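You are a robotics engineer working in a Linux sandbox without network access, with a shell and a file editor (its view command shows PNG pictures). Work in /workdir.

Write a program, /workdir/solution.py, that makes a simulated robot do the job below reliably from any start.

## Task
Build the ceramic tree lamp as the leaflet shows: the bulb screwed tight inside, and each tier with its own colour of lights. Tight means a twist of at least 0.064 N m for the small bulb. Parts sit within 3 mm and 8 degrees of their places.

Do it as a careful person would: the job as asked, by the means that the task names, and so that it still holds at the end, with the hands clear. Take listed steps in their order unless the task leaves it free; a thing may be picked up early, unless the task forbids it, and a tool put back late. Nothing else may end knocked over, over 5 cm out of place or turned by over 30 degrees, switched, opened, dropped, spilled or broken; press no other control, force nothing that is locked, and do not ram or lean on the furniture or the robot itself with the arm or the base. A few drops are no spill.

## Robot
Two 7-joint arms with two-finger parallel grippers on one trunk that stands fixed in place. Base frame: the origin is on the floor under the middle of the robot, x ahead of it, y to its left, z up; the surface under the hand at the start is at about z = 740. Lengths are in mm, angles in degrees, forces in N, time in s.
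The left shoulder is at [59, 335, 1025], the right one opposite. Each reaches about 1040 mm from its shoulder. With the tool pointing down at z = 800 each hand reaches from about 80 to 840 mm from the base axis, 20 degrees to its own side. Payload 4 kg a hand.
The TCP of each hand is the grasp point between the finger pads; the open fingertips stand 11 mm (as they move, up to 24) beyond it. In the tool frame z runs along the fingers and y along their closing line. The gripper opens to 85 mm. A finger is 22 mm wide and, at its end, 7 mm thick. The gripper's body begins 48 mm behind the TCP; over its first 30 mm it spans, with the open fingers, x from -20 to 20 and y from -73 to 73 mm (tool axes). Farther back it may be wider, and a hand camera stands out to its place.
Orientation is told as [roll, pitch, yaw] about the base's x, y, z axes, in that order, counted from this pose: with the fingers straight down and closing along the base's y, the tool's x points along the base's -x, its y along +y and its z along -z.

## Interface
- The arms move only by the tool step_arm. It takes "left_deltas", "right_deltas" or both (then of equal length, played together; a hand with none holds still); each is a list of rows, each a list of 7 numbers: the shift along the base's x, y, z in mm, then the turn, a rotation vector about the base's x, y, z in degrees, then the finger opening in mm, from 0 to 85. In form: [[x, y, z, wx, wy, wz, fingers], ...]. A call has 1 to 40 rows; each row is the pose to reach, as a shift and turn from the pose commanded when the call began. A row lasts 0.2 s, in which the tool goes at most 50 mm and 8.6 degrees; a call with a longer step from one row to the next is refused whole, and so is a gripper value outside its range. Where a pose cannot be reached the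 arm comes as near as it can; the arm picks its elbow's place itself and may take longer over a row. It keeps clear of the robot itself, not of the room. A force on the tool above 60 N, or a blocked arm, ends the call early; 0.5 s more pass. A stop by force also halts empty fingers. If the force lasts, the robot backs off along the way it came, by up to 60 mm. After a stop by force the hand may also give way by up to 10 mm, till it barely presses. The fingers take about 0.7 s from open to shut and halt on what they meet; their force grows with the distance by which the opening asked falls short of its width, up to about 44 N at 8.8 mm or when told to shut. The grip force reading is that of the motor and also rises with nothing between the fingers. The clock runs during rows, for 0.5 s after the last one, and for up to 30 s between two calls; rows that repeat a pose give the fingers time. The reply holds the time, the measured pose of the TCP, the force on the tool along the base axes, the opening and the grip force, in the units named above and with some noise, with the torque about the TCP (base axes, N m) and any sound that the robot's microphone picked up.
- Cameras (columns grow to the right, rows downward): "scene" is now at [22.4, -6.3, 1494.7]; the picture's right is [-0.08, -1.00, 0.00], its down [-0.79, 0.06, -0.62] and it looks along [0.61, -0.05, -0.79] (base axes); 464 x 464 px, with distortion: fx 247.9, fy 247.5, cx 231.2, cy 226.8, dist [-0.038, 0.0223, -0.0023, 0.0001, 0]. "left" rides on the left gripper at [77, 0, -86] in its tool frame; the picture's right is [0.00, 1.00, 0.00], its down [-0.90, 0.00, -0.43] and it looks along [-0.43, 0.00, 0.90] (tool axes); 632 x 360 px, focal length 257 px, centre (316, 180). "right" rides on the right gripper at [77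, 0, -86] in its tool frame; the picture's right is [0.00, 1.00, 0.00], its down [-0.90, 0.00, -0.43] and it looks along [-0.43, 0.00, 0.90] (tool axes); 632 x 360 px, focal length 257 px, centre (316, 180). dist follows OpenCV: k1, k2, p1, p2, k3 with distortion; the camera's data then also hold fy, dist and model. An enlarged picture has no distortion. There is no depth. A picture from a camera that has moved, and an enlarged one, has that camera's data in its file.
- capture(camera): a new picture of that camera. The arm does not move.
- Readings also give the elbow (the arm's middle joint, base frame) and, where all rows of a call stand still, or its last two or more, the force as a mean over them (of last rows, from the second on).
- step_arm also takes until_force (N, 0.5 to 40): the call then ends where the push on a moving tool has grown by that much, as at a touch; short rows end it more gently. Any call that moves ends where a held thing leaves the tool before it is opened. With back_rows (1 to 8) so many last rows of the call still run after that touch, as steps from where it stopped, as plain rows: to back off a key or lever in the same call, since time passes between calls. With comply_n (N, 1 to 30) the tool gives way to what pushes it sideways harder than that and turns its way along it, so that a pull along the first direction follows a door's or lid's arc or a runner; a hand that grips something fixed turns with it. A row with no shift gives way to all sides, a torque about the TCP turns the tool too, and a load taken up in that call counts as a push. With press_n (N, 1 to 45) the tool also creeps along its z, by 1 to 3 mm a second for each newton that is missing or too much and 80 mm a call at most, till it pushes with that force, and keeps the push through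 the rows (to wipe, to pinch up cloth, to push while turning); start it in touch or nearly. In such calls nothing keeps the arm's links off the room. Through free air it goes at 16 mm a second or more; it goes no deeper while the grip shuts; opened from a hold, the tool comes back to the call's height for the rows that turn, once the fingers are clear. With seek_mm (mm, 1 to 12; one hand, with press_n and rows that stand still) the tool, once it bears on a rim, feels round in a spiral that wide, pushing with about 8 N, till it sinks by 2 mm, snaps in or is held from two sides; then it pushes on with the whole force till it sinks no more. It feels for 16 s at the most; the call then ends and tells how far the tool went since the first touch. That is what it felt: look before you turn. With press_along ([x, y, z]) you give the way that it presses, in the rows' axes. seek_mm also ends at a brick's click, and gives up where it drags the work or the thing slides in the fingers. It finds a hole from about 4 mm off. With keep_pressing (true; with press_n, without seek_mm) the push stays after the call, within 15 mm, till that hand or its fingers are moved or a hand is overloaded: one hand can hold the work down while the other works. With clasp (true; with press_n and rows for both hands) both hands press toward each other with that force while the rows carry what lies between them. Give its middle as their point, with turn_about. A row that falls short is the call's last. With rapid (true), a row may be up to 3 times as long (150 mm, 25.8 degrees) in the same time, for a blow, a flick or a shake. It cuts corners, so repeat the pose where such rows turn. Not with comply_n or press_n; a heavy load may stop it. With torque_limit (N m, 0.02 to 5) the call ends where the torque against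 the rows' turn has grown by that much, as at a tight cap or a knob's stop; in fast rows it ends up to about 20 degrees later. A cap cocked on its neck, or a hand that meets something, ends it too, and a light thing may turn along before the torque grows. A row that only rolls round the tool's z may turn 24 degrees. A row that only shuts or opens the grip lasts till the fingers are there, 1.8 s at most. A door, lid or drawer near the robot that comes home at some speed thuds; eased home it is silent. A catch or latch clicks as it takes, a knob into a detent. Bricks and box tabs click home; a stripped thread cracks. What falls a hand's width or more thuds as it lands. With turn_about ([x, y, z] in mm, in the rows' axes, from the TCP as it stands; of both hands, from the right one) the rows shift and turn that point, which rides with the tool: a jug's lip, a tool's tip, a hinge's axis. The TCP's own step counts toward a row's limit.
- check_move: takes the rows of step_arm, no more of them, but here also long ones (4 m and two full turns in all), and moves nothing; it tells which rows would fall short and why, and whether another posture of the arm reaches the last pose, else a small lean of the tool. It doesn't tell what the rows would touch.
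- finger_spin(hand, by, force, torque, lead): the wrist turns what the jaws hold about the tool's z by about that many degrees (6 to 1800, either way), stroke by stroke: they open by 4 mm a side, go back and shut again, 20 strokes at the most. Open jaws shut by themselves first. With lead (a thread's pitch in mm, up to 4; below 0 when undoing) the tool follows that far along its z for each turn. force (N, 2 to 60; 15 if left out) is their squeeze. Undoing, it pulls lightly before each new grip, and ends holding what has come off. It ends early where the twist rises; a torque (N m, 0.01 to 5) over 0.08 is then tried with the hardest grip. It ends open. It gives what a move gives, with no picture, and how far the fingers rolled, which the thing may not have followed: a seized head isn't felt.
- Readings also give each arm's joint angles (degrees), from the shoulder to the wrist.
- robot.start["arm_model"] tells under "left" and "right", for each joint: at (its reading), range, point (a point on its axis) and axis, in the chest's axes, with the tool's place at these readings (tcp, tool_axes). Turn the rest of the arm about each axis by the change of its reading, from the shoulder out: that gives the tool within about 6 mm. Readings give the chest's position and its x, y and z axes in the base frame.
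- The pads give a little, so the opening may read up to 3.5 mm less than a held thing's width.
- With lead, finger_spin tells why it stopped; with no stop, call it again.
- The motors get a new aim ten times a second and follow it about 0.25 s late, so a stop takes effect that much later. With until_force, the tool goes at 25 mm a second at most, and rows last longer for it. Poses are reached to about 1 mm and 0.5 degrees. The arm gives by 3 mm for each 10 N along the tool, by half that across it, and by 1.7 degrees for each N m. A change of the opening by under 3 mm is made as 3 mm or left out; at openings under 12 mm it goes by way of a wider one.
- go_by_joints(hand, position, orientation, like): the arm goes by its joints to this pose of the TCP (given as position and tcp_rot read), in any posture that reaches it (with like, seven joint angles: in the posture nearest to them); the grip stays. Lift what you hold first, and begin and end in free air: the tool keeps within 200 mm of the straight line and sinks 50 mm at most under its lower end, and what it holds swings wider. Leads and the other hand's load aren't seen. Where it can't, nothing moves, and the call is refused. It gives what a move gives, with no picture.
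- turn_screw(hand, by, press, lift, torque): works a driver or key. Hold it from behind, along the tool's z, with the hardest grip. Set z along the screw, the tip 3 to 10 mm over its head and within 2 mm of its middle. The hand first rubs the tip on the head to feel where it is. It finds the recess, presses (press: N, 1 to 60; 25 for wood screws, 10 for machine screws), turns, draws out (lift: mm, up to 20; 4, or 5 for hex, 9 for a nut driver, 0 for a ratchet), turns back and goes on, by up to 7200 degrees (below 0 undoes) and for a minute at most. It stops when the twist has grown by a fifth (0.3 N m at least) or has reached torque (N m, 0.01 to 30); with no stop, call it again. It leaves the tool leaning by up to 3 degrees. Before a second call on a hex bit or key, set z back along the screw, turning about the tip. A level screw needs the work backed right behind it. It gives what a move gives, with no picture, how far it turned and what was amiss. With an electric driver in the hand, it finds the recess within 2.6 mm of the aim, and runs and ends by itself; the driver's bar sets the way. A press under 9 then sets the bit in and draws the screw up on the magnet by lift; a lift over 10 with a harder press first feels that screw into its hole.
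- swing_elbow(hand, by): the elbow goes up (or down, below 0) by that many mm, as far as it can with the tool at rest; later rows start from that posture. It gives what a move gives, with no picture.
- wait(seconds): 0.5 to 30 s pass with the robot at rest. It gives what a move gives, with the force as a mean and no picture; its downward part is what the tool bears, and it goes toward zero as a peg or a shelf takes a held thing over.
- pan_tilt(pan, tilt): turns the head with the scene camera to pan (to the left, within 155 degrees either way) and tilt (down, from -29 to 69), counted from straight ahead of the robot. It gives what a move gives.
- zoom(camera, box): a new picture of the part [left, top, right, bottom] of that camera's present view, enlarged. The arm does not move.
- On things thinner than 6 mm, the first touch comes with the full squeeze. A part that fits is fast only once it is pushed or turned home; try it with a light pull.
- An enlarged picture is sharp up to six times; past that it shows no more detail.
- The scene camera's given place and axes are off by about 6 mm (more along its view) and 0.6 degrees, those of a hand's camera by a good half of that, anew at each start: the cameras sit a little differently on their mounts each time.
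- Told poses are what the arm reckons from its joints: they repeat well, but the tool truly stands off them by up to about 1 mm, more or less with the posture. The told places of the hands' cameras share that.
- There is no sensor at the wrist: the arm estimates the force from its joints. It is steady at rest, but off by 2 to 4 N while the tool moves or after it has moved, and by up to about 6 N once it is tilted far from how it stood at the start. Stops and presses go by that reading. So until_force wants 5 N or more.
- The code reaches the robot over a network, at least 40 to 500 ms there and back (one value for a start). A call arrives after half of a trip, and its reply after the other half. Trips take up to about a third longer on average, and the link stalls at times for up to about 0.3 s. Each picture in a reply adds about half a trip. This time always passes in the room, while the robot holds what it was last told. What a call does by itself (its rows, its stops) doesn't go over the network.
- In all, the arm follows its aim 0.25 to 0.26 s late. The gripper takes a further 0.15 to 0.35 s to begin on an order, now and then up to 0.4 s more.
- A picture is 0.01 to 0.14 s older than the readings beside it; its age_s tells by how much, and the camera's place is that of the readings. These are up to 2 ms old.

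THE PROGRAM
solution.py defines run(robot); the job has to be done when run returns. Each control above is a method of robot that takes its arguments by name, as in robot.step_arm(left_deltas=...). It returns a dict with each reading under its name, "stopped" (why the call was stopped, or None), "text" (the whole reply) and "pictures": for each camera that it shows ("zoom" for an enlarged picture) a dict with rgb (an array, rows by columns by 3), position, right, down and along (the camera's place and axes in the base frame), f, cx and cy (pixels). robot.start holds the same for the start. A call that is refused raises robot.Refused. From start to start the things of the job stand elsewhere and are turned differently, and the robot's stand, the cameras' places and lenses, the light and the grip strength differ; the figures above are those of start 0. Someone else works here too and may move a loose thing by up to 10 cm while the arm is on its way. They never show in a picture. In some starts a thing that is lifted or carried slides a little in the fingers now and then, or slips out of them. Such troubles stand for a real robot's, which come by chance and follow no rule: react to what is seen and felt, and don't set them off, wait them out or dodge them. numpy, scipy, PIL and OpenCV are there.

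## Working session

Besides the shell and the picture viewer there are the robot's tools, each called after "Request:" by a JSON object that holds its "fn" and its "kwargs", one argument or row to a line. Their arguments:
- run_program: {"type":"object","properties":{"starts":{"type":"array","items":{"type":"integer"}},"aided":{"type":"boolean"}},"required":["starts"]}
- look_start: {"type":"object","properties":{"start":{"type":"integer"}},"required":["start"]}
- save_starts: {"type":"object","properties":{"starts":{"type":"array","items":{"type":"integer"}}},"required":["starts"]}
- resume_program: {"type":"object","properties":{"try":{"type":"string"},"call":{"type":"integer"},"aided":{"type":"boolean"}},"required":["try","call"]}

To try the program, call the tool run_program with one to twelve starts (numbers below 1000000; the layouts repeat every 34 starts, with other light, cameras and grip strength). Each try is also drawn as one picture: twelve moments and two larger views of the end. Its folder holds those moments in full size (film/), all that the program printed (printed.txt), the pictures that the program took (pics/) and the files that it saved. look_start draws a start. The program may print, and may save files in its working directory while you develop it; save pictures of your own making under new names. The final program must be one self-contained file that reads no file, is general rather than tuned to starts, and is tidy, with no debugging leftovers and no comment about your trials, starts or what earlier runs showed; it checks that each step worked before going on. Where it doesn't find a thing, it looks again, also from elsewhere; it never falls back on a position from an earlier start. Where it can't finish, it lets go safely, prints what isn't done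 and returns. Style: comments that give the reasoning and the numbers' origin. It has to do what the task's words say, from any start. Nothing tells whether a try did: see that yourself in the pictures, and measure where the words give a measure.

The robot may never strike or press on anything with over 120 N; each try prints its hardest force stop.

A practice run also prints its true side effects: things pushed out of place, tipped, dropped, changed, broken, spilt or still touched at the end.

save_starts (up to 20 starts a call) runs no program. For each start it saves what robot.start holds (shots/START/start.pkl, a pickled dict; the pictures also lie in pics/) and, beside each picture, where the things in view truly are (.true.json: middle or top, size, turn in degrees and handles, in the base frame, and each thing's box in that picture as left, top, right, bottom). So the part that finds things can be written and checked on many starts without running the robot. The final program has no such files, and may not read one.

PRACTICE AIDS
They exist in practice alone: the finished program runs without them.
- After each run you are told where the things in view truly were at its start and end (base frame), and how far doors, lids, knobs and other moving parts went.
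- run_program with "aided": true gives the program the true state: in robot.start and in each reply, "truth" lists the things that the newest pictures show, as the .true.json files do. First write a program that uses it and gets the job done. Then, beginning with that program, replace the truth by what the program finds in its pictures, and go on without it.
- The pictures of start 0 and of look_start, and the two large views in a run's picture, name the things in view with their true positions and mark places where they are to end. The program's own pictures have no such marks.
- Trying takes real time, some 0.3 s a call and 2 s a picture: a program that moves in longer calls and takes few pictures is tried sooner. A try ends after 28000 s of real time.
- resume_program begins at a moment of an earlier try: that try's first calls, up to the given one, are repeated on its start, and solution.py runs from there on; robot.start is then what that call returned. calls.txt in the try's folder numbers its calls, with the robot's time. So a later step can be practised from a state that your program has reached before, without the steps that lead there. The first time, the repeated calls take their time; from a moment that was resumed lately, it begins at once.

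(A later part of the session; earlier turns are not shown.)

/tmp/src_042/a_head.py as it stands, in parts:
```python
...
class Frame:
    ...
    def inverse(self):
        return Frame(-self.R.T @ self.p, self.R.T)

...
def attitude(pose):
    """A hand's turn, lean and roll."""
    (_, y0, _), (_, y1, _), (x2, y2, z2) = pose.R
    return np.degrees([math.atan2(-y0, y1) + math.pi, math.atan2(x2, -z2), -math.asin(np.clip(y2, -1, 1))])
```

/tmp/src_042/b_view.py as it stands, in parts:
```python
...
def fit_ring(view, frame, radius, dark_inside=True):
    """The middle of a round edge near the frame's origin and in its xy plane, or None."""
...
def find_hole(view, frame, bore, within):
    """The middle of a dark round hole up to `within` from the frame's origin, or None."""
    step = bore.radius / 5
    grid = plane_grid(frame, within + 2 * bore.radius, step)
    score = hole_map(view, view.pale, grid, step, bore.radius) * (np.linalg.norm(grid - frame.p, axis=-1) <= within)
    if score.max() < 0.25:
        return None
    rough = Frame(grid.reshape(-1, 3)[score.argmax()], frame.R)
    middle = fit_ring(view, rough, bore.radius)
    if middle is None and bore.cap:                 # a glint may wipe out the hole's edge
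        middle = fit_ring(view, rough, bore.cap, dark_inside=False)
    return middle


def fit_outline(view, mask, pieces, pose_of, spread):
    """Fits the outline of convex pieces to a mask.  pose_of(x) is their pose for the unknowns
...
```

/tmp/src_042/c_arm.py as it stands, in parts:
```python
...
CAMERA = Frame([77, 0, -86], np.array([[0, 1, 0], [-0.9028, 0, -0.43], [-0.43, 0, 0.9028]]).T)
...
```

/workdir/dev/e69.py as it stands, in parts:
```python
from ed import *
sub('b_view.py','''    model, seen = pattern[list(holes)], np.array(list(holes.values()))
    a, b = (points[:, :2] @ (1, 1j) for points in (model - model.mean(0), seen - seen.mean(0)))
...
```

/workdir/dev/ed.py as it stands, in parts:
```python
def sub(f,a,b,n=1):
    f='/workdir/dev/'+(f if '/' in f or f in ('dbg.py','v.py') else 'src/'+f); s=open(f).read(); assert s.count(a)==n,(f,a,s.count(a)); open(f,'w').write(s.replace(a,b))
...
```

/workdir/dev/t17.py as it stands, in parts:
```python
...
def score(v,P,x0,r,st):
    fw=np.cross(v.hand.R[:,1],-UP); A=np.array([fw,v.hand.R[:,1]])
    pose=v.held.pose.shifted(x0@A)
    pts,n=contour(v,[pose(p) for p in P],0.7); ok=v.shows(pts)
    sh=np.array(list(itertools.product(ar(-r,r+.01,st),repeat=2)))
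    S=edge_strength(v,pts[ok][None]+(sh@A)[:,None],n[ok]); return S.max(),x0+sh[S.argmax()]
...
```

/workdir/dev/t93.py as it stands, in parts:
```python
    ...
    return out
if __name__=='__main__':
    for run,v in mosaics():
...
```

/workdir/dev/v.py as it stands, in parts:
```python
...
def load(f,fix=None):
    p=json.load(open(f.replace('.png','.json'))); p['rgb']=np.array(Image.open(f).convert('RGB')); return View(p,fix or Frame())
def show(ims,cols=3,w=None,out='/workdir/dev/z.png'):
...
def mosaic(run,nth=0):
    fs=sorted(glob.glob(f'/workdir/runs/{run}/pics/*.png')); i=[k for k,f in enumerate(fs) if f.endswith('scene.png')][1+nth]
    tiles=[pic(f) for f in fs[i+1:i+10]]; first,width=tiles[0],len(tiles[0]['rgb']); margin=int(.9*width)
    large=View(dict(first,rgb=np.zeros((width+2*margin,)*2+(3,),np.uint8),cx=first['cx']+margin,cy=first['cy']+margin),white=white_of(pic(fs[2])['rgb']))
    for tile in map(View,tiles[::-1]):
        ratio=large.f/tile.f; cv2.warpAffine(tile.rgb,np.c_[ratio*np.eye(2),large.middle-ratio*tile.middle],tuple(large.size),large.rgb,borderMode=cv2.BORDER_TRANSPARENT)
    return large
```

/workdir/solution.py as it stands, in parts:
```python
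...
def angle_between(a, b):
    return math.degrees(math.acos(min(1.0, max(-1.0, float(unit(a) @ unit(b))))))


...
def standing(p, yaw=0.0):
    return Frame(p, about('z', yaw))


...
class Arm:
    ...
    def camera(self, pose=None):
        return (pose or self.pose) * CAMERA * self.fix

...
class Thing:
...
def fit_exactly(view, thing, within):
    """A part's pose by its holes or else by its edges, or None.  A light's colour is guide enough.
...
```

```bash
cd /workdir/dev; cat > e82.py <<'EOF'
from ed import *
sub('b_view.py','''        middle = fit_ring(view, rough, bore.cap, dark_inside=False)
    return middle
''','''        middle = fit_ring(view, rough, bore.cap, dark_inside=False)
        if middle is None and score.max() > 0.55 and angle_between(view.camera.p - rough.p, rough.R[:, 2]) < 15:
            return rough.p                          # from straight above both edges are ragged, but the dark patch lies true
    return middle
''')
EOF
python3 e82.py; python3 - <<'EOF'
from v import *
v=load('/workdir/runs/042_start451/pics/526_zoom.png')
for dx in (-1,0,1):
    t=Thing('tip',standing((604.9+dx,-113.5+.5*dx,912),-132)); print(fit_exactly(v,t,6).p)
EOF
cd ..; dev/build.sh final; python3 -m pyflakes solution.py; grep -n "#D\|AMISS\|say(\|rec(" solution.py | head; awk 'length>135' solution.py | wc -l; cp solution.py dev/final_047.py; cp -r dev/src /tmp/src_047
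```

```text
[ 604.7 -114.   912. ]
[ 604.1 -113.5  912. ]
[ 604.3 -113.8  912. ]
0
python3.13: No module named pyflakes
```

Request:
{"fn": "run_program", "kwargs": {
  "starts": [457,458,459,460,461,462,463,464,465,466,467,490]
}}

```text
start 457: the program ran to its end; ended at 1070 s after 567 calls; force stops 0; side effects: none; picture: runs/047_start457/film.png
truly, at the start (base frame, mm): lamp base middle [707.0, -76.0, 763.0], turned 40.0 degrees; large tree tier middle [856.0, 44.0, 770.0], turned -139.0 degrees; red twist light middle [817.0, 160.0, 758.0], turned 141.0 degrees; red twist light middle [361.0, -92.0, 758.0], turned -54.0 degrees; red twist light middle [583.0, 151.0, 758.0], turned -93.0 degrees; red twist light middle [629.0, -143.0, 758.0], turned -24.0 degrees; medium tree tier middle [562.0, -241.0, 769.0], turned -39.0 degrees; yellow twist light middle [740.0, 288.0, 758.0], turned -169.0 degrees; yellow twist light middle [433.0, 9.0, 758.0], turned 124.0 degrees; yellow twist light middle [594.0, -43.0, 758.0], turned 50.0 degrees; yellow twist light middle [528.0, 80.0, 758.0], turned 65.0 degrees; small tree tier middle [425.0, -158.0, 768.0], turned -116.0 degrees; blue twist light middle [698.0, 245.0, 758.0], turned -177.0 degrees; blue twist light middle [739.0, 81.0, 758.0], turned 122.0 degrees; blue twist light middle [484.0, 71.0, 758.0], turned 18.0 degrees; blue twist light middle [532.0, -140.0, 758.0], turned -41.0 degrees
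truly, at the end (base frame, mm): lamp base middle [707.0, -76.0, 763.0], turned 37.0 degrees; large tree tier middle [706.0, -76.0, 804.0], turned 127.0 degrees; red twist light middle [762.0, -34.0, 801.0], turned 125.0 degrees; red twist light middle [651.0, -118.0, 801.0], turned -57.0 degrees; red twist light middle [748.0, -132.0, 801.0], turned -106.0 degrees; red twist light middle [664.0, -20.0, 801.0], turned 37.0 degrees; medium tree tier middle [706.0, -76.0, 851.0], turned -53.0 degrees; yellow twist light middle [757.0, -83.0, 849.0], turned 147.0 degrees; yellow twist light middle [654.0, -68.0, 849.0], turned 63.0 degrees; yellow twist light middle [713.0, -24.0, 849.0], turned -177.0 degrees; yellow twist light middle [699.0, -127.0, 849.0], turned -177.0 degrees; small tree tier middle [706.0, -75.0, 896.0], turned -143.0 degrees; blue twist light middle [734.0, -53.0, 895.0], turned 180.0 degrees; blue twist light middle [678.0, -96.0, 895.0], turned 2.0 degrees; blue twist light middle [684.0, -46.0, 895.0], turned 78.0 degrees; tree tip middle [705.0, -75.0, 933.0], turned -143.0 degrees
The lamp is built.

start 458: the program ran to its end; ended at 1040 s after 551 calls; force stops 0; side effects: none; picture: runs/047_start458/film.png
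truly, at the start (base frame, mm): lamp base middle [658.0, -231.0, 763.0], turned 138.0 degrees; large tree tier middle [763.0, -69.0, 770.0], turned -134.0 degrees; red twist light middle [659.0, 124.0, 758.0], turned -172.0 degrees; red twist light middle [461.0, -234.0, 758.0], turned -54.0 degrees; red twist light middle [599.0, 90.0, 758.0], turned 28.0 degrees; medium tree tier middle [516.0, -337.0, 769.0], turned 95.0 degrees; yellow twist light middle [773.0, 69.0, 758.0], turned 147.0 degrees; yellow twist light middle [679.0, 151.0, 758.0], turned -173.0 degrees; yellow twist light middle [533.0, 16.0, 758.0], turned -166.0 degrees; yellow twist light middle [626.0, -97.0, 758.0], turned 117.0 degrees; small tree tier middle [345.0, -297.0, 768.0], turned -134.0 degrees; blue twist light middle [473.0, -25.0, 758.0], turned -112.0 degrees; blue twist light middle [419.0, -101.0, 758.0], turned -90.0 degrees; blue twist light middle [597.0, -126.0, 758.0], turned 111.0 degrees; blue twist light middle [556.0, -195.0, 758.0], turned -17.0 degrees; tree tip middle [705.0, 62.0, 761.0], turned -133.0 degrees
truly, at the end (base frame, mm): lamp base middle [658.0, -232.0, 763.0], turned 136.0 degrees; large tree tier middle [657.0, -232.0, 804.0], turned -134.0 degrees; red twist light middle [608.0, -282.0, 801.0], turned -140.0 degrees; red twist light middle [607.0, -183.0, 801.0], turned -56.0 degrees; red twist light middle [707.0, -280.0, 801.0], turned 59.0 degrees; medium tree tier middle [657.0, -232.0, 851.0], turned 136.0 degrees; yellow twist light middle [656.0, -180.0, 849.0], turned 146.0 degrees; yellow twist light middle [605.0, -233.0, 849.0], turned 175.0 degrees; yellow twist light middle [658.0, -284.0, 849.0], turned 149.0 degrees; yellow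 twist light middle [709.0, -232.0, 849.0], turned 84.0 degrees; small tree tier middle [657.0, -233.0, 896.0], turned -134.0 degrees; blue twist light middle [682.0, -257.0, 895.0], turned -157.0 degrees; blue twist light middle [682.0, -207.0, 895.0], turned 1.0 degrees; blue twist light middle [631.0, -208.0, 895.0], turned 143.0 degrees; blue twist light middle [631.0, -258.0, 895.0], turned 59.0 degrees; tree tip middle [656.0, -232.0, 933.0], turned -134.0 degrees
Trying again: something has been moved near the yellow light.
The lamp is built.

start 459: the program ran to its end; ended at 1016 s after 554 calls; force stops 0; side effects: none; picture: runs/047_start459/film.png
truly, at the start (base frame, mm): lamp base middle [647.0, -63.0, 763.0], turned -137.0 degrees; large tree tier middle [829.0, 12.0, 770.0], turned -135.0 degrees; red twist light middle [475.0, 38.0, 758.0], turned 104.0 degrees; red twist light middle [689.0, 206.0, 758.0], turned 32.0 degrees; red twist light middle [529.0, 111.0, 758.0], turned -137.0 degrees; red twist light middle [583.0, 20.0, 765.0], turned -135.0 degrees; medium tree tier middle [566.0, -244.0, 769.0], turned 75.0 degrees; yellow twist light middle [748.0, -138.0, 758.0], turned -45.0 degrees; yellow twist light middle [762.0, -79.0, 758.0], turned -116.0 degrees; yellow twist light middle [510.0, -358.0, 758.0], turned 80.0 degrees; yellow twist light middle [492.0, -155.0, 758.0], turned -154.0 degrees; small tree tier middle [375.0, -204.0, 768.0], turned -126.0 degrees; blue twist light middle [374.0, -51.0, 758.0], turned 19.0 degrees; blue twist light middle [364.0, -95.0, 758.0], turned 57.0 degrees; blue twist light middle [695.0, 249.0, 758.0], turned 169.0 degrees; blue twist light middle [594.0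, 147.0, 758.0], turned -132.0 degrees
truly, at the end (base frame, mm): lamp base middle [647.0, -61.0, 763.0], turned -142.0 degrees; large tree tier middle [647.0, -60.0, 804.0], turned -142.0 degrees; red twist light middle [691.0, -115.0, 801.0], turned 47.0 degrees; red twist light middle [604.0, -6.0, 801.0], turned 17.0 degrees; red twist light middle [592.0, -104.0, 801.0], turned -93.0 degrees; red twist light middle [702.0, -17.0, 801.0], turned -75.0 degrees; medium tree tier middle [647.0, -60.0, 851.0], turned 39.0 degrees; yellow twist light middle [698.0, -65.0, 849.0], turned -44.0 degrees; yellow twist light middle [652.0, -8.0, 849.0], turned 93.0 degrees; yellow twist light middle [642.0, -111.0, 849.0], turned -92.0 degrees; small tree tier middle [647.0, -60.0, 896.0], turned -141.0 degrees; blue twist light middle [669.0, -88.0, 895.0], turned -58.0 degrees; blue twist light middle [625.0, -33.0, 895.0], turned 148.0 degrees; blue twist light middle [675.0, -38.0, 895.0], turned -163.0 degrees; blue twist light middle [619.0, -83.0, 895.0], turned -58.0 degrees; tree tip middle [646.0, -61.0, 933.0], turned -141.0 degrees
The lamp is built.

start 460: the program ran to its end; ended at 983 s after 499 calls; force stops 0; side effects: none; picture: runs/047_start460/film.png
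truly, at the start (base frame, mm): lamp base middle [623.0, -217.0, 763.0], turned 134.0 degrees; large tree tier middle [794.0, -77.0, 770.0], turned -124.0 degrees; red twist light middle [645.0, 71.0, 758.0], turned 167.0 degrees; red twist light middle [551.0, -148.0, 758.0], turned -41.0 degrees; red twist light middle [739.0, 103.0, 758.0], turned 6.0 degrees; medium tree tier middle [503.0, -384.0, 769.0], turned 27.0 degrees; yellow twist light middle [697.0, -281.0, 758.0], turned 45.0 degrees; yellow twist light middle [374.0, -281.0, 758.0], turned -155.0 degrees; yellow twist light middle [462.0, -263.0, 758.0], turned 77.0 degrees; yellow twist light middle [693.0, 156.0, 758.0], turned -17.0 degrees; small tree tier middle [321.0, -330.0, 768.0], turned -133.0 degrees; blue twist light middle [552.0, 35.0, 758.0], turned 167.0 degrees; blue twist light middle [536.0, -266.0, 758.0], turned -159.0 degrees; blue twist light middle [446.0, -66.0, 758.0], turned -14.0 degrees; blue twist light middle [492.0, -5.0, 758.0], turned -5.0 degrees; tree tip middle [713.0, 48.0, 761.0], turned -129.0 degrees
truly, at the end (base frame, mm): lamp base middle [621.0, -217.0, 763.0], turned 132.0 degrees; large tree tier middle [621.0, -218.0, 804.0], turned -138.0 degrees; red twist light middle [673.0, -171.0, 801.0], turned 167.0 degrees; red twist light middle [575.0, -166.0, 801.0], turned -44.0 degrees; red twist light middle [569.0, -264.0, 801.0], turned 151.0 degrees; red twist light middle [668.0, -271.0, 801.0], turned 37.0 degrees; medium tree tier middle [621.0, -219.0, 851.0], turned 42.0 degrees; yellow twist light middle [624.0, -166.0, 849.0], turned -179.0 degrees; yellow twist light middle [569.0, -216.0, 849.0], turned 63.0 degrees; yellow twist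 light middle [618.0, -270.0, 849.0], turned 58.0 degrees; small tree tier middle [621.0, -219.0, 896.0], turned -138.0 degrees; blue twist light middle [598.0, -192.0, 895.0], turned 152.0 degrees; blue twist light middle [594.0, -242.0, 895.0], turned -149.0 degrees; blue twist light middle [645.0, -245.0, 895.0], turned -14.0 degrees; blue twist light middle [648.0, -195.0, 895.0], turned 39.0 degrees; tree tip middle [622.0, -218.0, 933.0], turned -138.0 degrees
The lamp is built.

start 461: the program ran to its end; ended at 1123 s after 617 calls; force stops 0; side effects: none; picture: runs/047_start461/film.png
truly, at the start (base frame, mm): lamp base middle [671.0, -239.0, 763.0], turned 136.0 degrees; large tree tier middle [805.0, -45.0, 770.0], turned -135.0 degrees; red twist light middle [553.0, -208.0, 758.0], turned -92.0 degrees; red twist light middle [616.0, 115.0, 758.0], turned -104.0 degrees; red twist light middle [515.0, -197.0, 758.0], turned -157.0 degrees; red twist light middle [607.0, -147.0, 758.0], turned -62.0 degrees; medium tree tier middle [559.0, -343.0, 769.0], turned -55.0 degrees; yellow twist light middle [568.0, 67.0, 758.0], turned 54.0 degrees; yellow twist light middle [740.0, -137.0, 758.0], turned -57.0 degrees; yellow twist light middle [416.0, -79.0, 758.0], turned 101.0 degrees; yellow twist light middle [660.0, 127.0, 758.0], turned -46.0 degrees; small tree tier middle [415.0, -296.0, 768.0], turned -130.0 degrees; blue twist light middle [700.0, 149.0, 758.0], turned -45.0 degrees; blue twist light middle [557.0, -149.0, 758.0], turned -134.0 degrees; blue twist light middle [322.0, -255.0, 758.0], turned 109.0 degrees; blue twist light middle [457.0, -52.0, 758.0], turned -82.0 degrees
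truly, at the end (base frame, mm): lamp base middle [670.0, -239.0, 763.0], turned 134.0 degrees; large tree tier middle [670.0, -239.0, 804.0], turned -135.0 degrees; red twist light middle [720.0, -190.0, 801.0], turned -92.0 degrees; red twist light middle [720.0, -290.0, 801.0], turned -119.0 degrees; red twist light middle [621.0, -288.0, 801.0], turned -139.0 degrees; red twist light middle [622.0, -189.0, 801.0], turned -49.0 degrees; medium tree tier middle [671.0, -239.0, 851.0], turned -45.0 degrees; yellow twist light middle [619.0, -239.0, 849.0], turned 50.0 degrees; yellow twist light middle [723.0, -239.0, 849.0], turned 72.0 degrees; yellow twist light middle [671.0, -187.0, 849.0], turned -1.0 degrees; small tree tier middle [671.0, -239.0, 896.0], turned -135.0 degrees; blue twist light middle [697.0, -214.0, 895.0], turned 108.0 degrees; blue twist light middle [646.0, -264.0, 895.0], turned 105.0 degrees; blue twist light middle [646.0, -214.0, 895.0], turned -130.0 degrees; blue twist light middle [697.0, -265.0, 895.0], turned -97.0 degrees; tree tip middle [671.0, -239.0, 933.0], turned -135.0 degrees
Trying again: the bulb is not where it was.
Trying again: the blue light has slipped out.
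Trying again: the blue light has slipped out.
The lamp is built.

start 462: the program ran to its end; ended at 1071 s after 520 calls; force stops 0; side effects: none; picture: runs/047_start462/film.png
truly, at the start (base frame, mm): lamp base middle [683.0, -131.0, 763.0], turned -45.0 degrees; large tree tier middle [811.0, 25.0, 770.0], turned 66.0 degrees; red twist light middle [567.0, -164.0, 758.0], turned -121.0 degrees; red twist light middle [691.0, 207.0, 758.0], turned 150.0 degrees; medium tree tier middle [474.0, -278.0, 769.0], turned -2.0 degrees; yellow twist light middle [562.0, -115.0, 758.0], turned -35.0 degrees; yellow twist light middle [705.0, 96.0, 758.0], turned -69.0 degrees; yellow twist light middle [576.0, -71.0, 758.0], turned 48.0 degrees; yellow twist light middle [528.0, -138.0, 758.0], turned 86.0 degrees; small tree tier middle [287.0, -229.0, 768.0], turned 88.0 degrees; blue twist light middle [457.0, -46.0, 765.0], turned -135.0 degrees; blue twist light middle [493.0, 60.0, 758.0], turned -156.0 degrees; blue twist light middle [534.0, 84.0, 758.0], turned -120.0 degrees; tree tip middle [728.0, 160.0, 761.0], turned -129.0 degrees; star middle [403.0, -130.0, 774.0], turned -135.0 degrees; small bulb middle [613.0, -27.0, 751.0], turned -22.0 degrees
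truly, at the end (base frame, mm): lamp base middle [683.0, -125.0, 763.0], turned -55.0 degrees; large tree tier middle [683.0, -125.0, 804.0], turned -54.0 degrees; red twist light middle [626.0, -166.0, 801.0], turned -90.0 degrees; red twist light middle [740.0, -85.0, 801.0], turned 136.0 degrees; medium tree tier middle [683.0, -126.0, 851.0], turned 36.0 degrees; yellow twist light middle [692.0, -75.0, 849.0], turned 11.0 degrees; yellow twist light middle [734.0, -134.0, 849.0], turned -115.0 degrees; yellow twist light middle [632.0, -118.0, 849.0], turned 32.0 degrees; yellow twist light middle [675.0, -177.0, 849.0], turned 131.0 degrees; small tree tier middle [684.0, -126.0, 896.0], turned -145.0 degrees; blue twist light middle [705.0, -156.0, 895.0], turned -42.0 degrees; blue twist light middle [663.0, -97.0, 895.0], turned 174.0 degrees; blue twist light middle [713.0, -106.0, 895.0], turned -44.0 degrees; tree tip middle [684.0, -127.0, 933.0], turned -145.0 degrees; star middle [684.0, -127.0, 970.0], turned -55.0 degrees; small bulb middle [683.0, -125.0, 800.0], turned -51.0 degrees
The lamp is built.

start 463: the program ran to its end; ended at 908 s after 508 calls; force stops 0; side effects: none; picture: runs/047_start463/film.png
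truly, at the start (base frame, mm): lamp base middle [655.0, -213.0, 763.0], turned -133.0 degrees; large tree tier middle [826.0, -120.0, 770.0], turned -125.0 degrees; red twist light middle [767.0, 79.0, 758.0], turned 94.0 degrees; red twist light middle [424.0, -316.0, 758.0], turned 4.0 degrees; red twist light middle [627.0, 57.0, 758.0], turned 15.0 degrees; red twist light middle [388.0, -367.0, 758.0], turned -99.0 degrees; medium tree tier middle [541.0, -414.0, 769.0], turned 27.0 degrees; yellow twist light middle [409.0, -177.0, 758.0], turned 48.0 degrees; yellow twist light middle [457.0, -105.0, 758.0], turned 131.0 degrees; yellow twist light middle [387.0, -198.0, 758.0], turned 139.0 degrees; yellow twist light middle [733.0, -333.0, 758.0], turned 54.0 degrees; small tree tier middle [307.0, -302.0, 768.0], turned 173.0 degrees; blue twist light middle [531.0, -37.0, 758.0], turned -54.0 degrees; blue twist light middle [390.0, -418.0, 758.0], turned 147.0 degrees; blue twist light middle [509.0, -277.0, 758.0], turned -55.0 degrees; blue twist light middle [773.0, -239.0, 758.0], turned -93.0 degrees
truly, at the end (base frame, mm): lamp base middle [655.0, -213.0, 763.0], turned -138.0 degrees; large tree tier middle [655.0, -213.0, 804.0], turned -138.0 degrees; red twist light middle [702.0, -265.0, 801.0], turned -160.0 degrees; red twist light middle [603.0, -260.0, 801.0], turned 36.0 degrees; red twist light middle [607.0, -162.0, 801.0], turned -14.0 degrees; red twist light middle [707.0, -166.0, 801.0], turned -73.0 degrees; medium tree tier middle [655.0, -213.0, 851.0], turned 42.0 degrees; yellow twist light middle [657.0, -161.0, 849.0], turned 3.0 degrees; yellow twist light middle [707.0, -216.0, 849.0], turned 102.0 degrees; yellow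 twist light middle [653.0, -265.0, 849.0], turned 62.0 degrees; yellow twist light middle [603.0, -211.0, 849.0], turned 38.0 degrees; small tree tier middle [655.0, -213.0, 896.0], turned 133.0 degrees; blue twist light middle [682.0, -189.0, 895.0], turned -9.0 degrees; blue twist light middle [679.0, -239.0, 895.0], turned -100.0 degrees; blue twist light middle [629.0, -237.0, 895.0], turned -137.0 degrees; tree tip middle [654.0, -213.0, 933.0], turned 43.0 degrees
Trying again: something has been moved near the small tier.
The lamp is built.

start 464: the program ran to its end; ended at 1089 s after 534 calls; force stops 0; side effects: none; picture: runs/047_start464/film.png
truly, at the start (base frame, mm): lamp base middle [470.0, 255.0, 763.0], turned -90.0 degrees; large tree tier middle [504.0, 455.0, 770.0], turned 38.0 degrees; red twist light middle [403.0, 149.0, 758.0], turned -10.0 degrees; red twist light middle [349.0, 190.0, 765.0], turned -90.0 degrees; red twist light middle [541.0, 143.0, 758.0], turned 68.0 degrees; red twist light middle [249.0, 14.0, 758.0], turned -166.0 degrees; medium tree tier middle [497.0, -4.0, 769.0], turned -14.0 degrees; yellow twist light middle [306.0, 319.0, 765.0], turned -90.0 degrees; yellow twist light middle [608.0, 252.0, 758.0], turned -62.0 degrees; yellow twist light middle [258.0, 65.0, 758.0], turned 105.0 degrees; yellow twist light middle [267.0, 344.0, 758.0], turned 146.0 degrees; small tree tier middle [341.0, -29.0, 768.0], turned -47.0 degrees; blue twist light middle [585.0, 135.0, 758.0], turned 35.0 degrees; blue twist light middle [555.0, 296.0, 758.0], turned -56.0 degrees; blue twist light middle [267.0, 304.0, 758.0], turned -16.0 degrees; blue twist light middle [472.0, 166.0,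 758.0], turned -61.0 degrees
truly, at the end (base frame, mm): lamp base middle [469.0, 254.0, 763.0], turned -102.0 degrees; large tree tier middle [469.0, 254.0, 804.0], turned 79.0 degrees; red twist light middle [538.0, 240.0, 801.0], turned -8.0 degrees; red twist light middle [455.0, 185.0, 801.0], turned -134.0 degrees; red twist light middle [401.0, 268.0, 801.0], turned 81.0 degrees; medium tree tier middle [469.0, 253.0, 851.0], turned -11.0 degrees; yellow twist light middle [498.0, 210.0, 849.0], turned -149.0 degrees; yellow twist light middle [425.0, 225.0, 849.0], turned -77.0 degrees; small tree tier middle [469.0, 254.0, 896.0], turned -11.0 degrees; blue twist light middle [504.0, 247.0, 895.0], turned 66.0 degrees; blue twist light middle [462.0, 219.0, 895.0], turned 152.0 degrees; blue twist light middle [434.0, 261.0, 895.0], turned -75.0 degrees; tree tip middle [470.0, 254.0, 933.0], turned 79.0 degrees; star middle [470.0, 254.0, 970.0], turned -101.0 degrees; small bulb middle [469.0, 254.0, 800.0], turned 79.0 degrees
Trying again: the medium tier is not where it was.
The lamp is built.

start 465: the program ran to its end; ended at 1027 s after 512 calls; force stops 0; side effects: none; picture: runs/047_start465/film.png
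truly, at the start (base frame, mm): lamp base middle [614.0, -175.0, 763.0], turned -138.0 degrees; large tree tier middle [766.0, -93.0, 770.0], turned -136.0 degrees; red twist light middle [372.0, -126.0, 758.0], turned -138.0 degrees; red twist light middle [595.0, -371.0, 758.0], turned -28.0 degrees; red twist light middle [515.0, 14.0, 758.0], turned -152.0 degrees; red twist light middle [460.0, -33.0, 758.0], turned 21.0 degrees; medium tree tier middle [504.0, -293.0, 769.0], turned -127.0 degrees; yellow twist light middle [691.0, 51.0, 758.0], turned -87.0 degrees; yellow twist light middle [382.0, -283.0, 758.0], turned -56.0 degrees; yellow twist light middle [699.0, -249.0, 758.0], turned 72.0 degrees; yellow twist light middle [793.0, 31.0, 758.0], turned -41.0 degrees; small tree tier middle [406.0, -381.0, 768.0], turned 47.0 degrees; blue twist light middle [595.0, 94.0, 758.0], turned 7.0 degrees; blue twist light middle [651.0, -340.0, 758.0], turned -179.0 degrees; blue twist light middle [410.0, -82.0, 758.0], turned -49.0 degrees; tree tip middle [740.0, 77.0, 761.0], turned -133.0 degrees
truly, at the end (base frame, mm): lamp base middle [614.0, -175.0, 763.0], turned -138.0 degrees; large tree tier middle [614.0, -174.0, 804.0], turned -138.0 degrees; red twist light middle [562.0, -221.0, 801.0], turned -125.0 degrees; red twist light middle [567.0, -122.0, 801.0], turned -59.0 degrees; red twist light middle [661.0, -226.0, 801.0], turned 177.0 degrees; red twist light middle [665.0, -127.0, 801.0], turned 34.0 degrees; medium tree tier middle [614.0, -174.0, 851.0], turned -137.0 degrees; yellow twist light middle [612.0, -226.0, 849.0], turned -26.0 degrees; yellow twist light middle [563.0, -172.0, 849.0], turned 87.0 degrees; yellow twist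 light middle [616.0, -122.0, 849.0], turned -178.0 degrees; small tree tier middle [614.0, -174.0, 896.0], turned 43.0 degrees; blue twist light middle [590.0, -148.0, 895.0], turned 55.0 degrees; blue twist light middle [641.0, -150.0, 895.0], turned -31.0 degrees; tree tip middle [614.0, -174.0, 933.0], turned -137.0 degrees; star middle [614.0, -174.0, 970.0], turned -138.0 degrees; small bulb middle [614.0, -175.0, 800.0], turned -43.0 degrees
Trying again: something has been moved near the yellow light.
The lamp is built.

start 466: the program ran to its end; ended at 1545 s after 862 calls; force stops 0; side effects: lamp star on the floor; lamp blue is still touched; lamp tip is still touched; picture: runs/047_start466/film.png
truly, at the start (base frame, mm): lamp base middle [654.0, -152.0, 763.0], turned -135.0 degrees; large tree tier middle [812.0, -26.0, 770.0], turned -125.0 degrees; red twist light middle [395.0, -105.0, 758.0], turned -12.0 degrees; red twist light middle [543.0, -181.0, 758.0], turned -77.0 degrees; red twist light middle [581.0, 69.0, 758.0], turned 49.0 degrees; red twist light middle [722.0, 194.0, 758.0], turned 95.0 degrees; medium tree tier middle [563.0, -318.0, 769.0], turned -113.0 degrees; yellow twist light middle [583.0, 10.0, 765.0], turned -135.0 degrees; yellow twist light middle [777.0, -198.0, 758.0], turned 5.0 degrees; yellow twist light middle [426.0, -338.0, 758.0], turned 30.0 degrees; yellow twist light middle [644.0, 10.0, 765.0], turned -135.0 degrees; small tree tier middle [363.0, -233.0, 768.0], turned -17.0 degrees; blue twist light middle [694.0, 160.0, 758.0], turned -35.0 degrees; blue twist light middle [633.0, 140.0, 758.0], turned -115.0 degrees; blue twist light middle [492.0, -26.0, 758.0],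 turned 144.0 degrees; blue twist light middle [446.0, -71.0, 758.0], turned -133.0 degrees
truly, at the end (base frame, mm): lamp base middle [655.0, -152.0, 763.0], turned -139.0 degrees; large tree tier middle [656.0, -152.0, 804.0], turned -139.0 degrees; red twist light middle [610.0, -99.0, 801.0], turned -45.0 degrees; red twist light middle [603.0, -198.0, 801.0], turned -103.0 degrees; red twist light middle [702.0, -205.0, 801.0], turned 52.0 degrees; red twist light middle [709.0, -106.0, 801.0], turned 95.0 degrees; medium tree tier middle [656.0, -152.0, 851.0], turned -139.0 degrees; yellow twist light middle [708.0, -155.0, 849.0], turned -164.0 degrees; yellow twist light middle [660.0, -100.0, 849.0], turned 96.0 degrees; yellow twist light middle [605.0, -148.0, 849.0], turned 29.0 degrees; yellow twist light middle [653.0, -203.0, 849.0], turned -76.0 degrees; small tree tier middle [657.0, -151.0, 896.0], turned -49.0 degrees; blue twist light middle [633.0, -124.0, 895.0], turned -78.0 degrees; blue twist light middle [630.0, -175.0, 916.0], turned 105.0 degrees; blue twist light middle [684.0, -128.0, 895.0], turned 175.0 degrees; blue twist light middle [680.0, -178.0, 895.0], turned -145.0 degrees
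Trying again: the bulb is not where it was.
Trying again: something has been moved near the tip.
Trying again: a light is missing from the lamp.
Trying again: the fingers did not close on the blue light.
Trying again: the blue light does not go home.
Trying again: the right arm has no free way.
Trying again: the blue light does not go home.
Trying again: the right arm has no free way.
Trying again: the blue light does not go home.
Trying again: the blue light does not go home.
Trying again: the blue light does not go home.
Given up: the right arm has no free way.  Not on the lamp: blue light.

start 467: the program ran to its end; ended at 850 s after 491 calls; force stops 0; side effects: none; picture: runs/047_start467/film.png
truly, at the start (base frame, mm): lamp base middle [619.0, -117.0, 763.0], turned -37.0 degrees; large tree tier middle [757.0, 0.0, 770.0], turned -127.0 degrees; red twist light middle [336.0, -99.0, 758.0], turned 99.0 degrees; red twist light middle [415.0, -18.0, 758.0], turned -77.0 degrees; red twist light middle [678.0, 128.0, 758.0], turned 42.0 degrees; red twist light middle [648.0, 153.0, 758.0], turned 118.0 degrees; medium tree tier middle [504.0, -228.0, 769.0], turned -132.0 degrees; yellow twist light middle [496.0, 66.0, 758.0], turned 20.0 degrees; yellow twist light middle [346.0, -279.0, 758.0], turned -136.0 degrees; yellow twist light middle [516.0, -394.0, 758.0], turned -59.0 degrees; yellow twist light middle [631.0, 185.0, 758.0], turned 179.0 degrees; small tree tier middle [317.0, -198.0, 768.0], turned 147.0 degrees; blue twist light middle [575.0, 132.0, 758.0], turned -133.0 degrees; blue twist light middle [457.0, 18.0, 758.0], turned -63.0 degrees; blue twist light middle [578.0, 15.0, 765.0], turned -135.0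 degrees; blue twist light middle [582.0, -325.0, 758.0], turned -105.0 degrees
truly, at the end (base frame, mm): lamp base middle [619.0, -116.0, 763.0], turned -38.0 degrees; large tree tier middle [619.0, -116.0, 804.0], turned -128.0 degrees; red twist light middle [564.0, -73.0, 801.0], turned 86.0 degrees; red twist light middle [675.0, -160.0, 801.0], turned -75.0 degrees; red twist light middle [576.0, -171.0, 801.0], turned 57.0 degrees; red twist light middle [662.0, -61.0, 801.0], turned 103.0 degrees; medium tree tier middle [619.0, -116.0, 851.0], turned -128.0 degrees; yellow twist light middle [671.0, -109.0, 849.0], turned 21.0 degrees; yellow twist light middle [626.0, -168.0, 849.0], turned -163.0 degrees; small tree tier middle [620.0, -116.0, 896.0], turned 142.0 degrees; blue twist light middle [648.0, -138.0, 895.0], turned -133.0 degrees; blue twist light middle [592.0, -94.0, 895.0], turned -78.0 degrees; blue twist light middle [643.0, -88.0, 895.0], turned -119.0 degrees; tree tip middle [620.0, -116.0, 933.0], turned 142.0 degrees; star middle [620.0, -116.0, 970.0], turned 142.0 degrees; small bulb middle [619.0, -116.0, 800.0], turned 106.0 degrees
Trying again: the yellow light is not where it was.
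The lamp is built.

start 490: the program ran to its end; ended at 756 s after 238 calls; force stops 0; side effects: lamp bulb is still touched; picture: runs/047_start490/film.png
truly, at the start (base frame, mm): lamp base middle [667.0, -80.0, 763.0], turned -133.0 degrees; large tree tier middle [812.0, 34.0, 770.0], turned -132.0 degrees; red twist light middle [421.0, -3.0, 758.0], turned 26.0 degrees; red twist light middle [672.0, 216.0, 758.0], turned -176.0 degrees; red twist light middle [464.0, 37.0, 758.0], turned -62.0 degrees; red twist light middle [643.0, -222.0, 758.0], turned 60.0 degrees; medium tree tier middle [548.0, -180.0, 769.0], turned -129.0 degrees; yellow twist light middle [862.0, 141.0, 758.0], turned -65.0 degrees; yellow twist light middle [372.0, -128.0, 758.0], turned 39.0 degrees; yellow twist light middle [521.0, 88.0, 758.0], turned 26.0 degrees; yellow twist light middle [559.0, 127.0, 758.0], turned -91.0 degrees; small tree tier middle [403.0, -270.0, 768.0], turned 14.0 degrees; blue twist light middle [374.0, -66.0, 758.0], turned -119.0 degrees; blue twist light middle [348.0, -166.0, 758.0], turned 158.0 degrees; blue twist light middle [595.0, -302.0, 758.0], turned 33.0 degrees; blue twist light middle [492.0, -71.0, 765.0], turned -135.0 degrees
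truly, at the end (base frame, mm): lamp base middle [684.0, -47.0, 763.0], turned -134.0 degrees; large tree tier middle [812.0, 34.0, 770.0], turned -132.0 degrees; red twist light middle [421.0, -3.0, 758.0], turned 26.0 degrees; red twist light middle [672.0, 216.0, 758.0], turned -176.0 degrees; red twist light middle [464.0, 37.0, 758.0], turned -62.0 degrees; red twist light middle [643.0, -222.0, 758.0], turned 60.0 degrees; medium tree tier middle [548.0, -180.0, 769.0], turned -129.0 degrees; yellow twist light middle [862.0, 141.0, 758.0], turned -65.0 degrees; yellow twist light middle [521.0, 88.0, 758.0], turned 26.0 degrees; yellow twist light middle [559.0, 127.0, 758.0], turned -91.0 degrees; small tree tier middle [403.0, -270.0, 768.0], turned 14.0 degrees; blue twist light middle [595.0, -302.0, 758.0], turned 33.0 degrees; blue twist light middle [492.0, -71.0, 765.0], turned -135.0 degrees; tree tip middle [741.0, 187.0, 761.0], turned 144.0 degrees; star middle [438.0, -95.0, 774.0], turned -135.0 degrees; small bulb middle [666.0, -80.0, 872.0], turned -20.0 degrees
Trying again: the grip on the bulb has to be chosen anew.
Trying again: the bulb does not run true in its thread.
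Trying again: the hole for the bulb is not where it was.
Trying again: there is no place to set the bulb down.
Trying again: the hole for the bulb is not where it was.
Trying again: there is no place to set the bulb down.
Trying again: the hole for the bulb is not where it was.
Trying again: there is no place to set the bulb down.
Trying again: the hole for the bulb is not where it was.
Trying again: there is no place to set the bulb down.
Given up: the hole for the bulb is not where it was.  Not on the lamp: bulb, large tier, red light, red light, red light, red light, medium tier, yellow light, yellow light, yellow light, yellow light, small tier, blue light, blue light, blue light, blue light, tip, star.
The bulb is not tight.
```

```bash
cd /workdir/dev; cat > pv.py <<'EOF'
from v import *
import os
def files(run): return {int(os.path.basename(f).split('_')[0]):f for f in glob.glob(f'/workdir/runs/{run}/pics/*.png')}
def sheet(run,ns,cols=4,w=450):
    F=files(run); ims=[]
    for n in ns:
        v=load(F[n]); im=cv2.resize(v.rgb,(w,int(w*.57)),interpolation=cv2.INTER_AREA); cv2.putText(im,str(n),(4,18),0,.6,(255,0,255),2); ims.append(im)
    show(ims,cols)
def listing(run):
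    F=files(run); return ' '.join(f'{n}{"S" if "scene" in F[n] else "h" if json.load(open(F[n][:-4]+".json"))["position"][2]>1400 else ""}' for n in sorted(F))
if __name__=='__main__':
    if len(sys.argv)==2: print(listing(sys.argv[1]))
    else: sheet(sys.argv[1],list(map(int,sys.argv[2:])))
EOF
python3 pv.py 047_start466 | cut -c400-; python3 pv.py 047_start490
```

```text
26 429 430 435 441 449 453 454 459 463 471 475 476 481 485 493 496 497 502 507 515 518 519 524 528 536 541 542 547 551 559 562 566S 567h 568h 569h 570h 571h 572h 573h 574h 575h 579 582 583 588 592 606 609 610 616 620 627 630S 631h 632h 633h 634h 635h 636h 637h 638h 639h 640S 641h 642h 643h 644h 645h 646h 647h 648h 649h 653 657 658 666S 667h 668h 669h 670h 671h 672h 673h 674h 675h 679 683 684 689 693 703 704 709 714 717 720 729 730 735 740 750 758S 759h 760h 761h 762h 763h 764h 765h 766h 767h 771 774 775 780 784 787 795 799 806S 807h 808h 809h 810h 811h 812h 813h 814h 815h 819 822 823 828 833 836 844 847 855 858 861 872S 873h 874h 875h 876h 877h 878h 879h 880h 881h 885 888 889 894 898 901 904
0 14S 15h 16h 17h 18h 19h 20h 21h 22h 23h 27 31 34 39 43 46 50 57 61 65 68 73 77 81 84 88 89 95 99 109 110 114 115 120 127 130 140 228 231 234 239 242 245 250 254 257 262 265 268 273 276 279
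```

```bash
cd /workdir/dev; python3 pv.py 047_start466 426 449 471 493 515 524 528 536 541 551 559 562 579 582 583 588 592 606 609 610 616 620 627 653
```

```text
(no output)
```

View /workdir/dev/z.png

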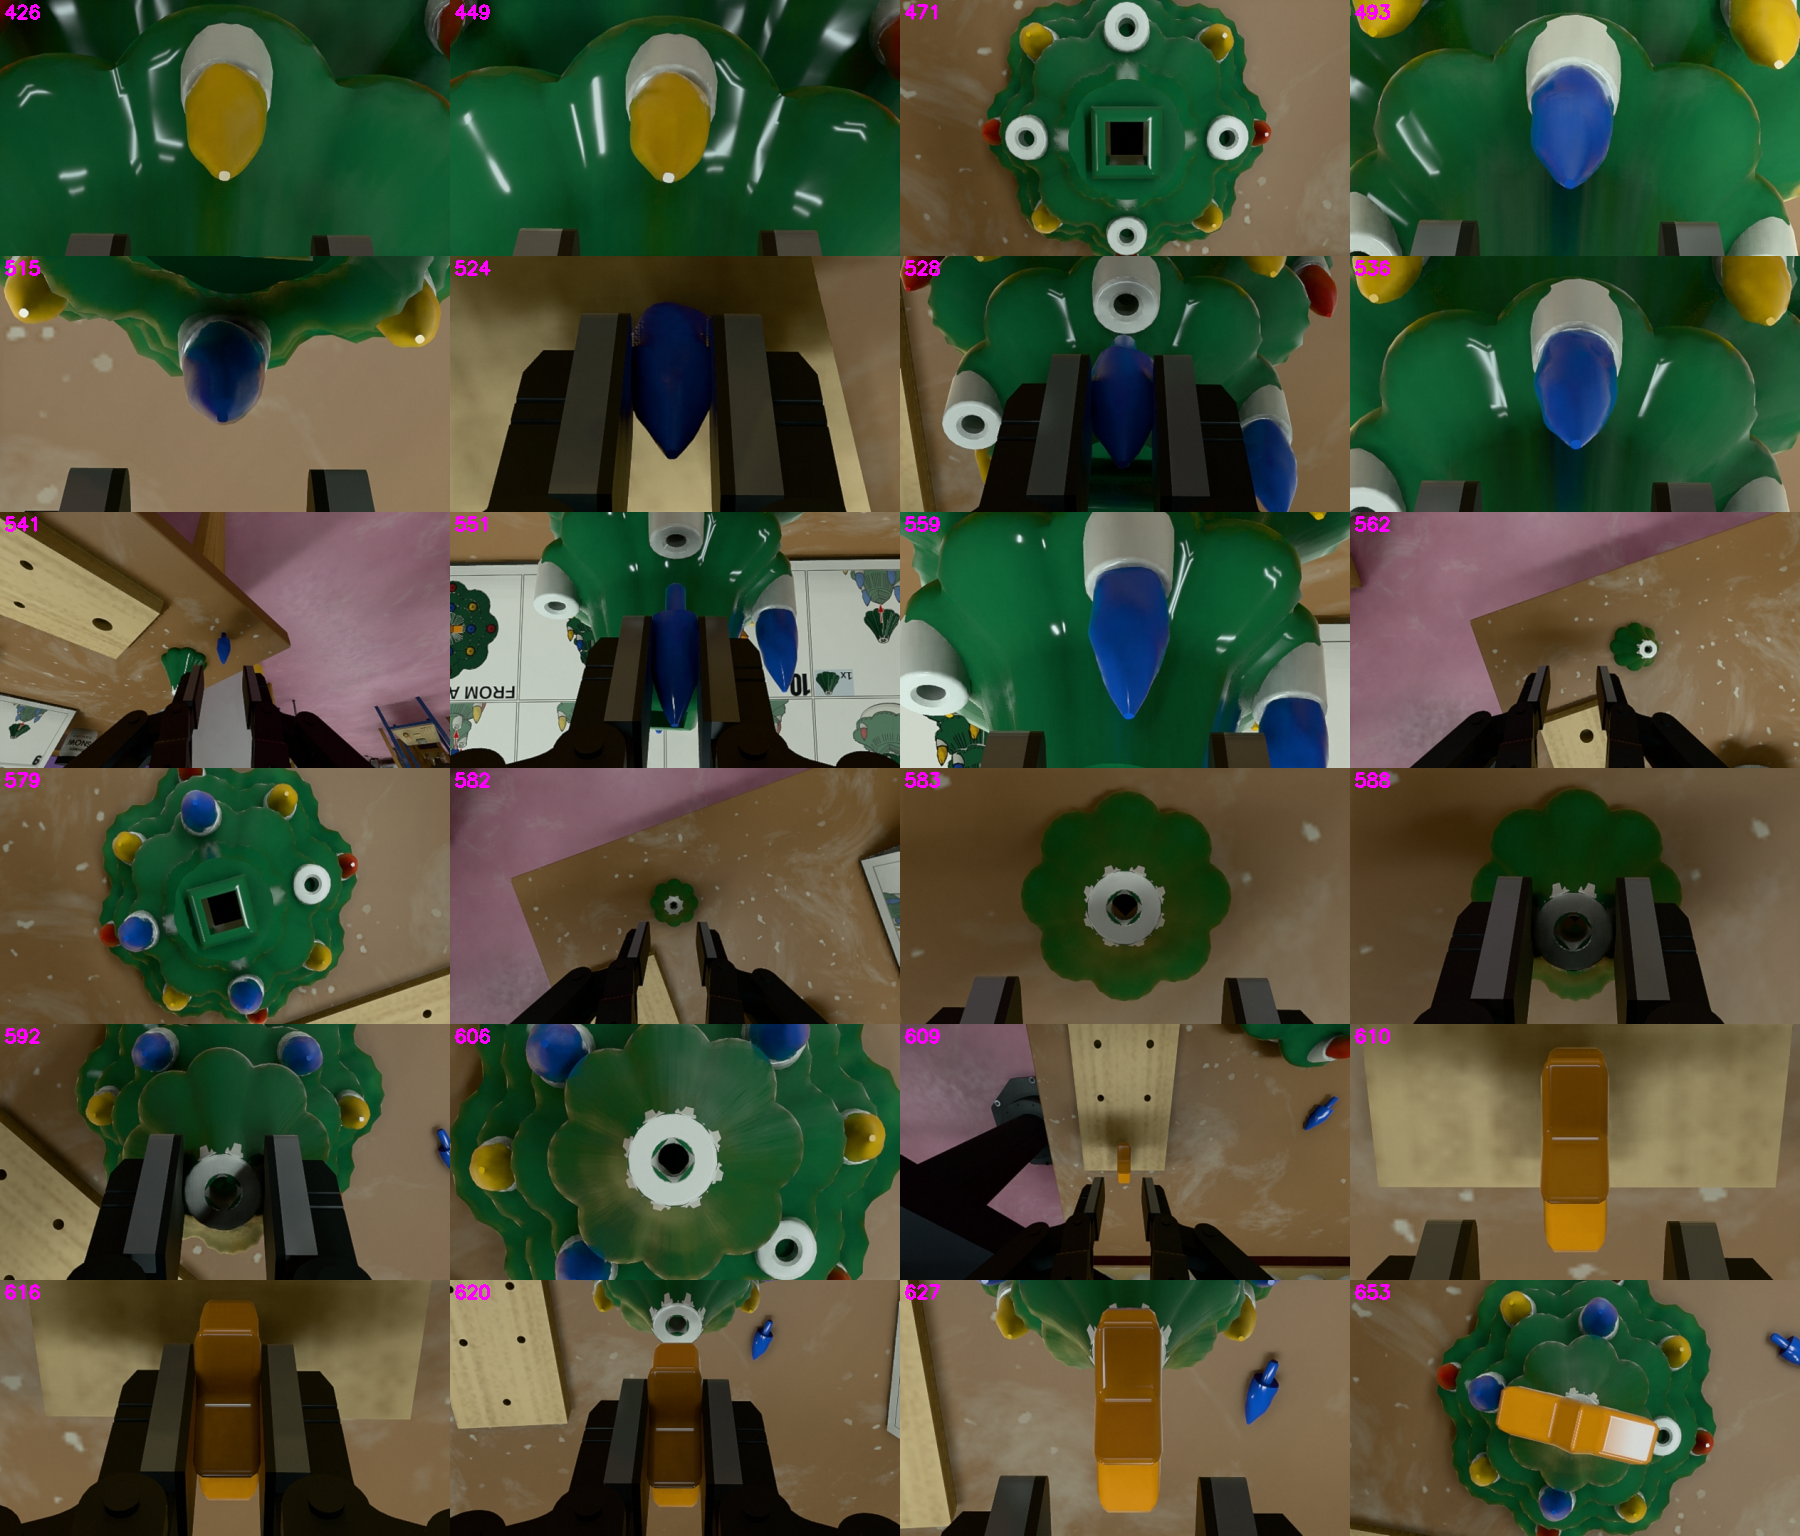

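```bash
cd /workdir/dev; python3 - <<'EOF'
from pv import *
F=files('047_start466')
for n in (485,493,496,502,507,515,518,524,528,536,541,547,551,559,562,684,689,693,703,709,714,717,720,729,735,740,750):
    v=load(F[n]); h=v.camera*CAMERA.inverse(); print(n,h.p.round(),np.round(attitude(h)))
F=files('047_start490')
for n in (88,95,99,109,110,114,115,120,127,130,140,228,231):
    v=load(F[n]); h=v.camera*CAMERA.inverse(); print(n,h.p.round(1),np.round(attitude(h)))
EOF
python3 pv.py 047_start490 84 89 95 99 109 110 114 115 120 127 130 140 228 231 234 239; sed -n 112,215p ../runs/047_start490/calls.txt | awk '{printf "%s:%s:%s ",$1,$2,substr($4,1,4)}'
```

```text
485 [ 677. -180.  942.] [315.   0.  -0.]
493 [ 677. -180.  962.] [315.  -0.   0.]
496 [626. 134. 825.] [45.  8. -0.]
502 [631. 138. 780.] [45.  8. -0.]
507 [ 625. -178.  942.] [45.  8. -0.]
515 [ 621. -183.  962.] [45.  8. -0.]
518 [ 522. -111.  836.] [30.  0. -0.]
524 [ 522. -111.  792.] [30.  0. -0.]
528 [ 681. -128.  947.] [45. -0. -0.]
536 [ 682. -126.  967.] [45. -1. -1.]
541 [668. 160. 821.] [180. -24.  -0.]
547 [688. 160. 780.] [180. -24.  -0.]
551 [ 626. -121.  943.] [135. -24.  -0.]
559 [ 612. -107.  959.] [135. -24.  -0.]
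562 [719. 102. 838.] [25. 24.  0.]
684 [ 603. -282.  817.] [25.  0.  0.]
689 [ 609. -281.  771.] [23.  0.  0.]
693 [ 542. -339.  797.] [45.  0.  0.]
703 [ 522. -359.  811.] [225. -24.   0.]
709 [ 535. -345.  771.] [225. -24.   0.]
714 [456. -91. 802.] [285.  66.  -0.]
717 [411. -61. 801.] [285.  66.  -0.]
720 [457. -90. 799.] [285.  70.   1.]
729 [ 470. -108.  836.] [30. -8.  0.]
735 [ 464. -113.  792.] [30. -8.  0.]
740 [ 625. -180.  948.] [225.  -9.   0.]
750 [493. -85. 816.] [240.  -8.  -7.]
88 [ 743.3 -139.3  815.1] [48.  0.  0.]
95 [ 743.9 -139.   771.8] [45. -0.  0.]
99 [ 521.3 -290.3  797.9] [45. -0.  0.]
109 [ 527.6 -282.6  815.4] [45. -8.  0.]
110 [ 527.6 -282.6  815.3] [45. -8.  0.]
114 [ 529.7 -260.   812.9] [ 45. -24.  -0.]
115 [ 529.7 -259.9  812.9] [ 45. -24.  -0.]
120 [ 516.9 -272.5  771.7] [ 45. -24.  -0.]
127 [653.1 -66.6 848. ] [315.  67.   0.]
130 [651.6 -65.  848.1] [315.  68.   0.]
140 [611.3 -24.8 893.9] [315.  22.  -0.]
228 [666.8 -79.8 858.3] [245.   0.  -1.]
231 [675.2 -61.9 858.2] [245.   0.  -1.]
112:220.3:step 113:222.2:step 114:224.3:step 115:225.3:wait 116:225.4:zoom 117:228.2:step 118:231.1:step 119:232.5:step 120:264.0:fing 121:296.0:fing 122:303.6:fing 123:309.1:fing 124:314.2:fing 125:319.4:fing 126:324.8:fing 127:330.0:fing 128:341.9:fing 129:347.1:fing 130:352.2:fing 131:357.4:fing 132:362.8:fing 133:374.2:fing 134:379.4:fing 135:384.5:fing 136:389.9:fing 137:401.9:fing 138:407.1:fing 139:412.2:fing 140:417.4:fing 141:422.5:fing 142:433.9:fing 143:439.0:fing 144:444.5:fing 145:449.9:fing 146:455.1:fing 147:467.3:fing 148:472.5:fing 149:477.6:fing 150:483.1:fing 151:494.4:fing 152:499.9:fing 153:505.0:fing 154:510.2:fing 155:515.6:fing 156:527.6:fing 157:532.8:fing 158:537.9:fing 159:543.6:fing 160:555.4:fing 161:560.6:fing 162:565.7:fing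 163:570.9:fing 164:576.3:fing 165:588.0:fing 166:593.1:fing 167:598.3:fing 168:603.7:fing 169:608.9:fing 170:620.5:fing 171:626.0:fing 172:631.1:fing 173:636.4:fing 174:647.7:fing 175:653.1:fing 176:658.3:fing 177:663.5:fing 178:668.6:fing 179:680.6:fing 180:692.9:fing 181:693.7:step 182:696.2:step 183:697.2:wait 184:701.5:step 185:705.6:step 186:708.8:step 187:709.9:wait 188:709.9:zoom 189:711.8:step 190:712.8:wait 191:712.9:zoom 192:714.4:step 193:715.5:wait 194:715.5:zoom 195:716.6:wait 196:717.6:wait 197:718.8:step 198:719.9:wait 199:719.9:zoom 200:721.8:step 201:722.8:wait 202:722.9:zoom 203:724.4:step 204:725.5:wait 205:725.5:zoom 206:726.6:wait 207:727.7:wait 208:729.0:step 209:730.1:wait 210:730.1:zoom 211:732.0:step 212:733.0:wait 213:733.1:zoom 214:734.5:step 215:735.5:wait 
```

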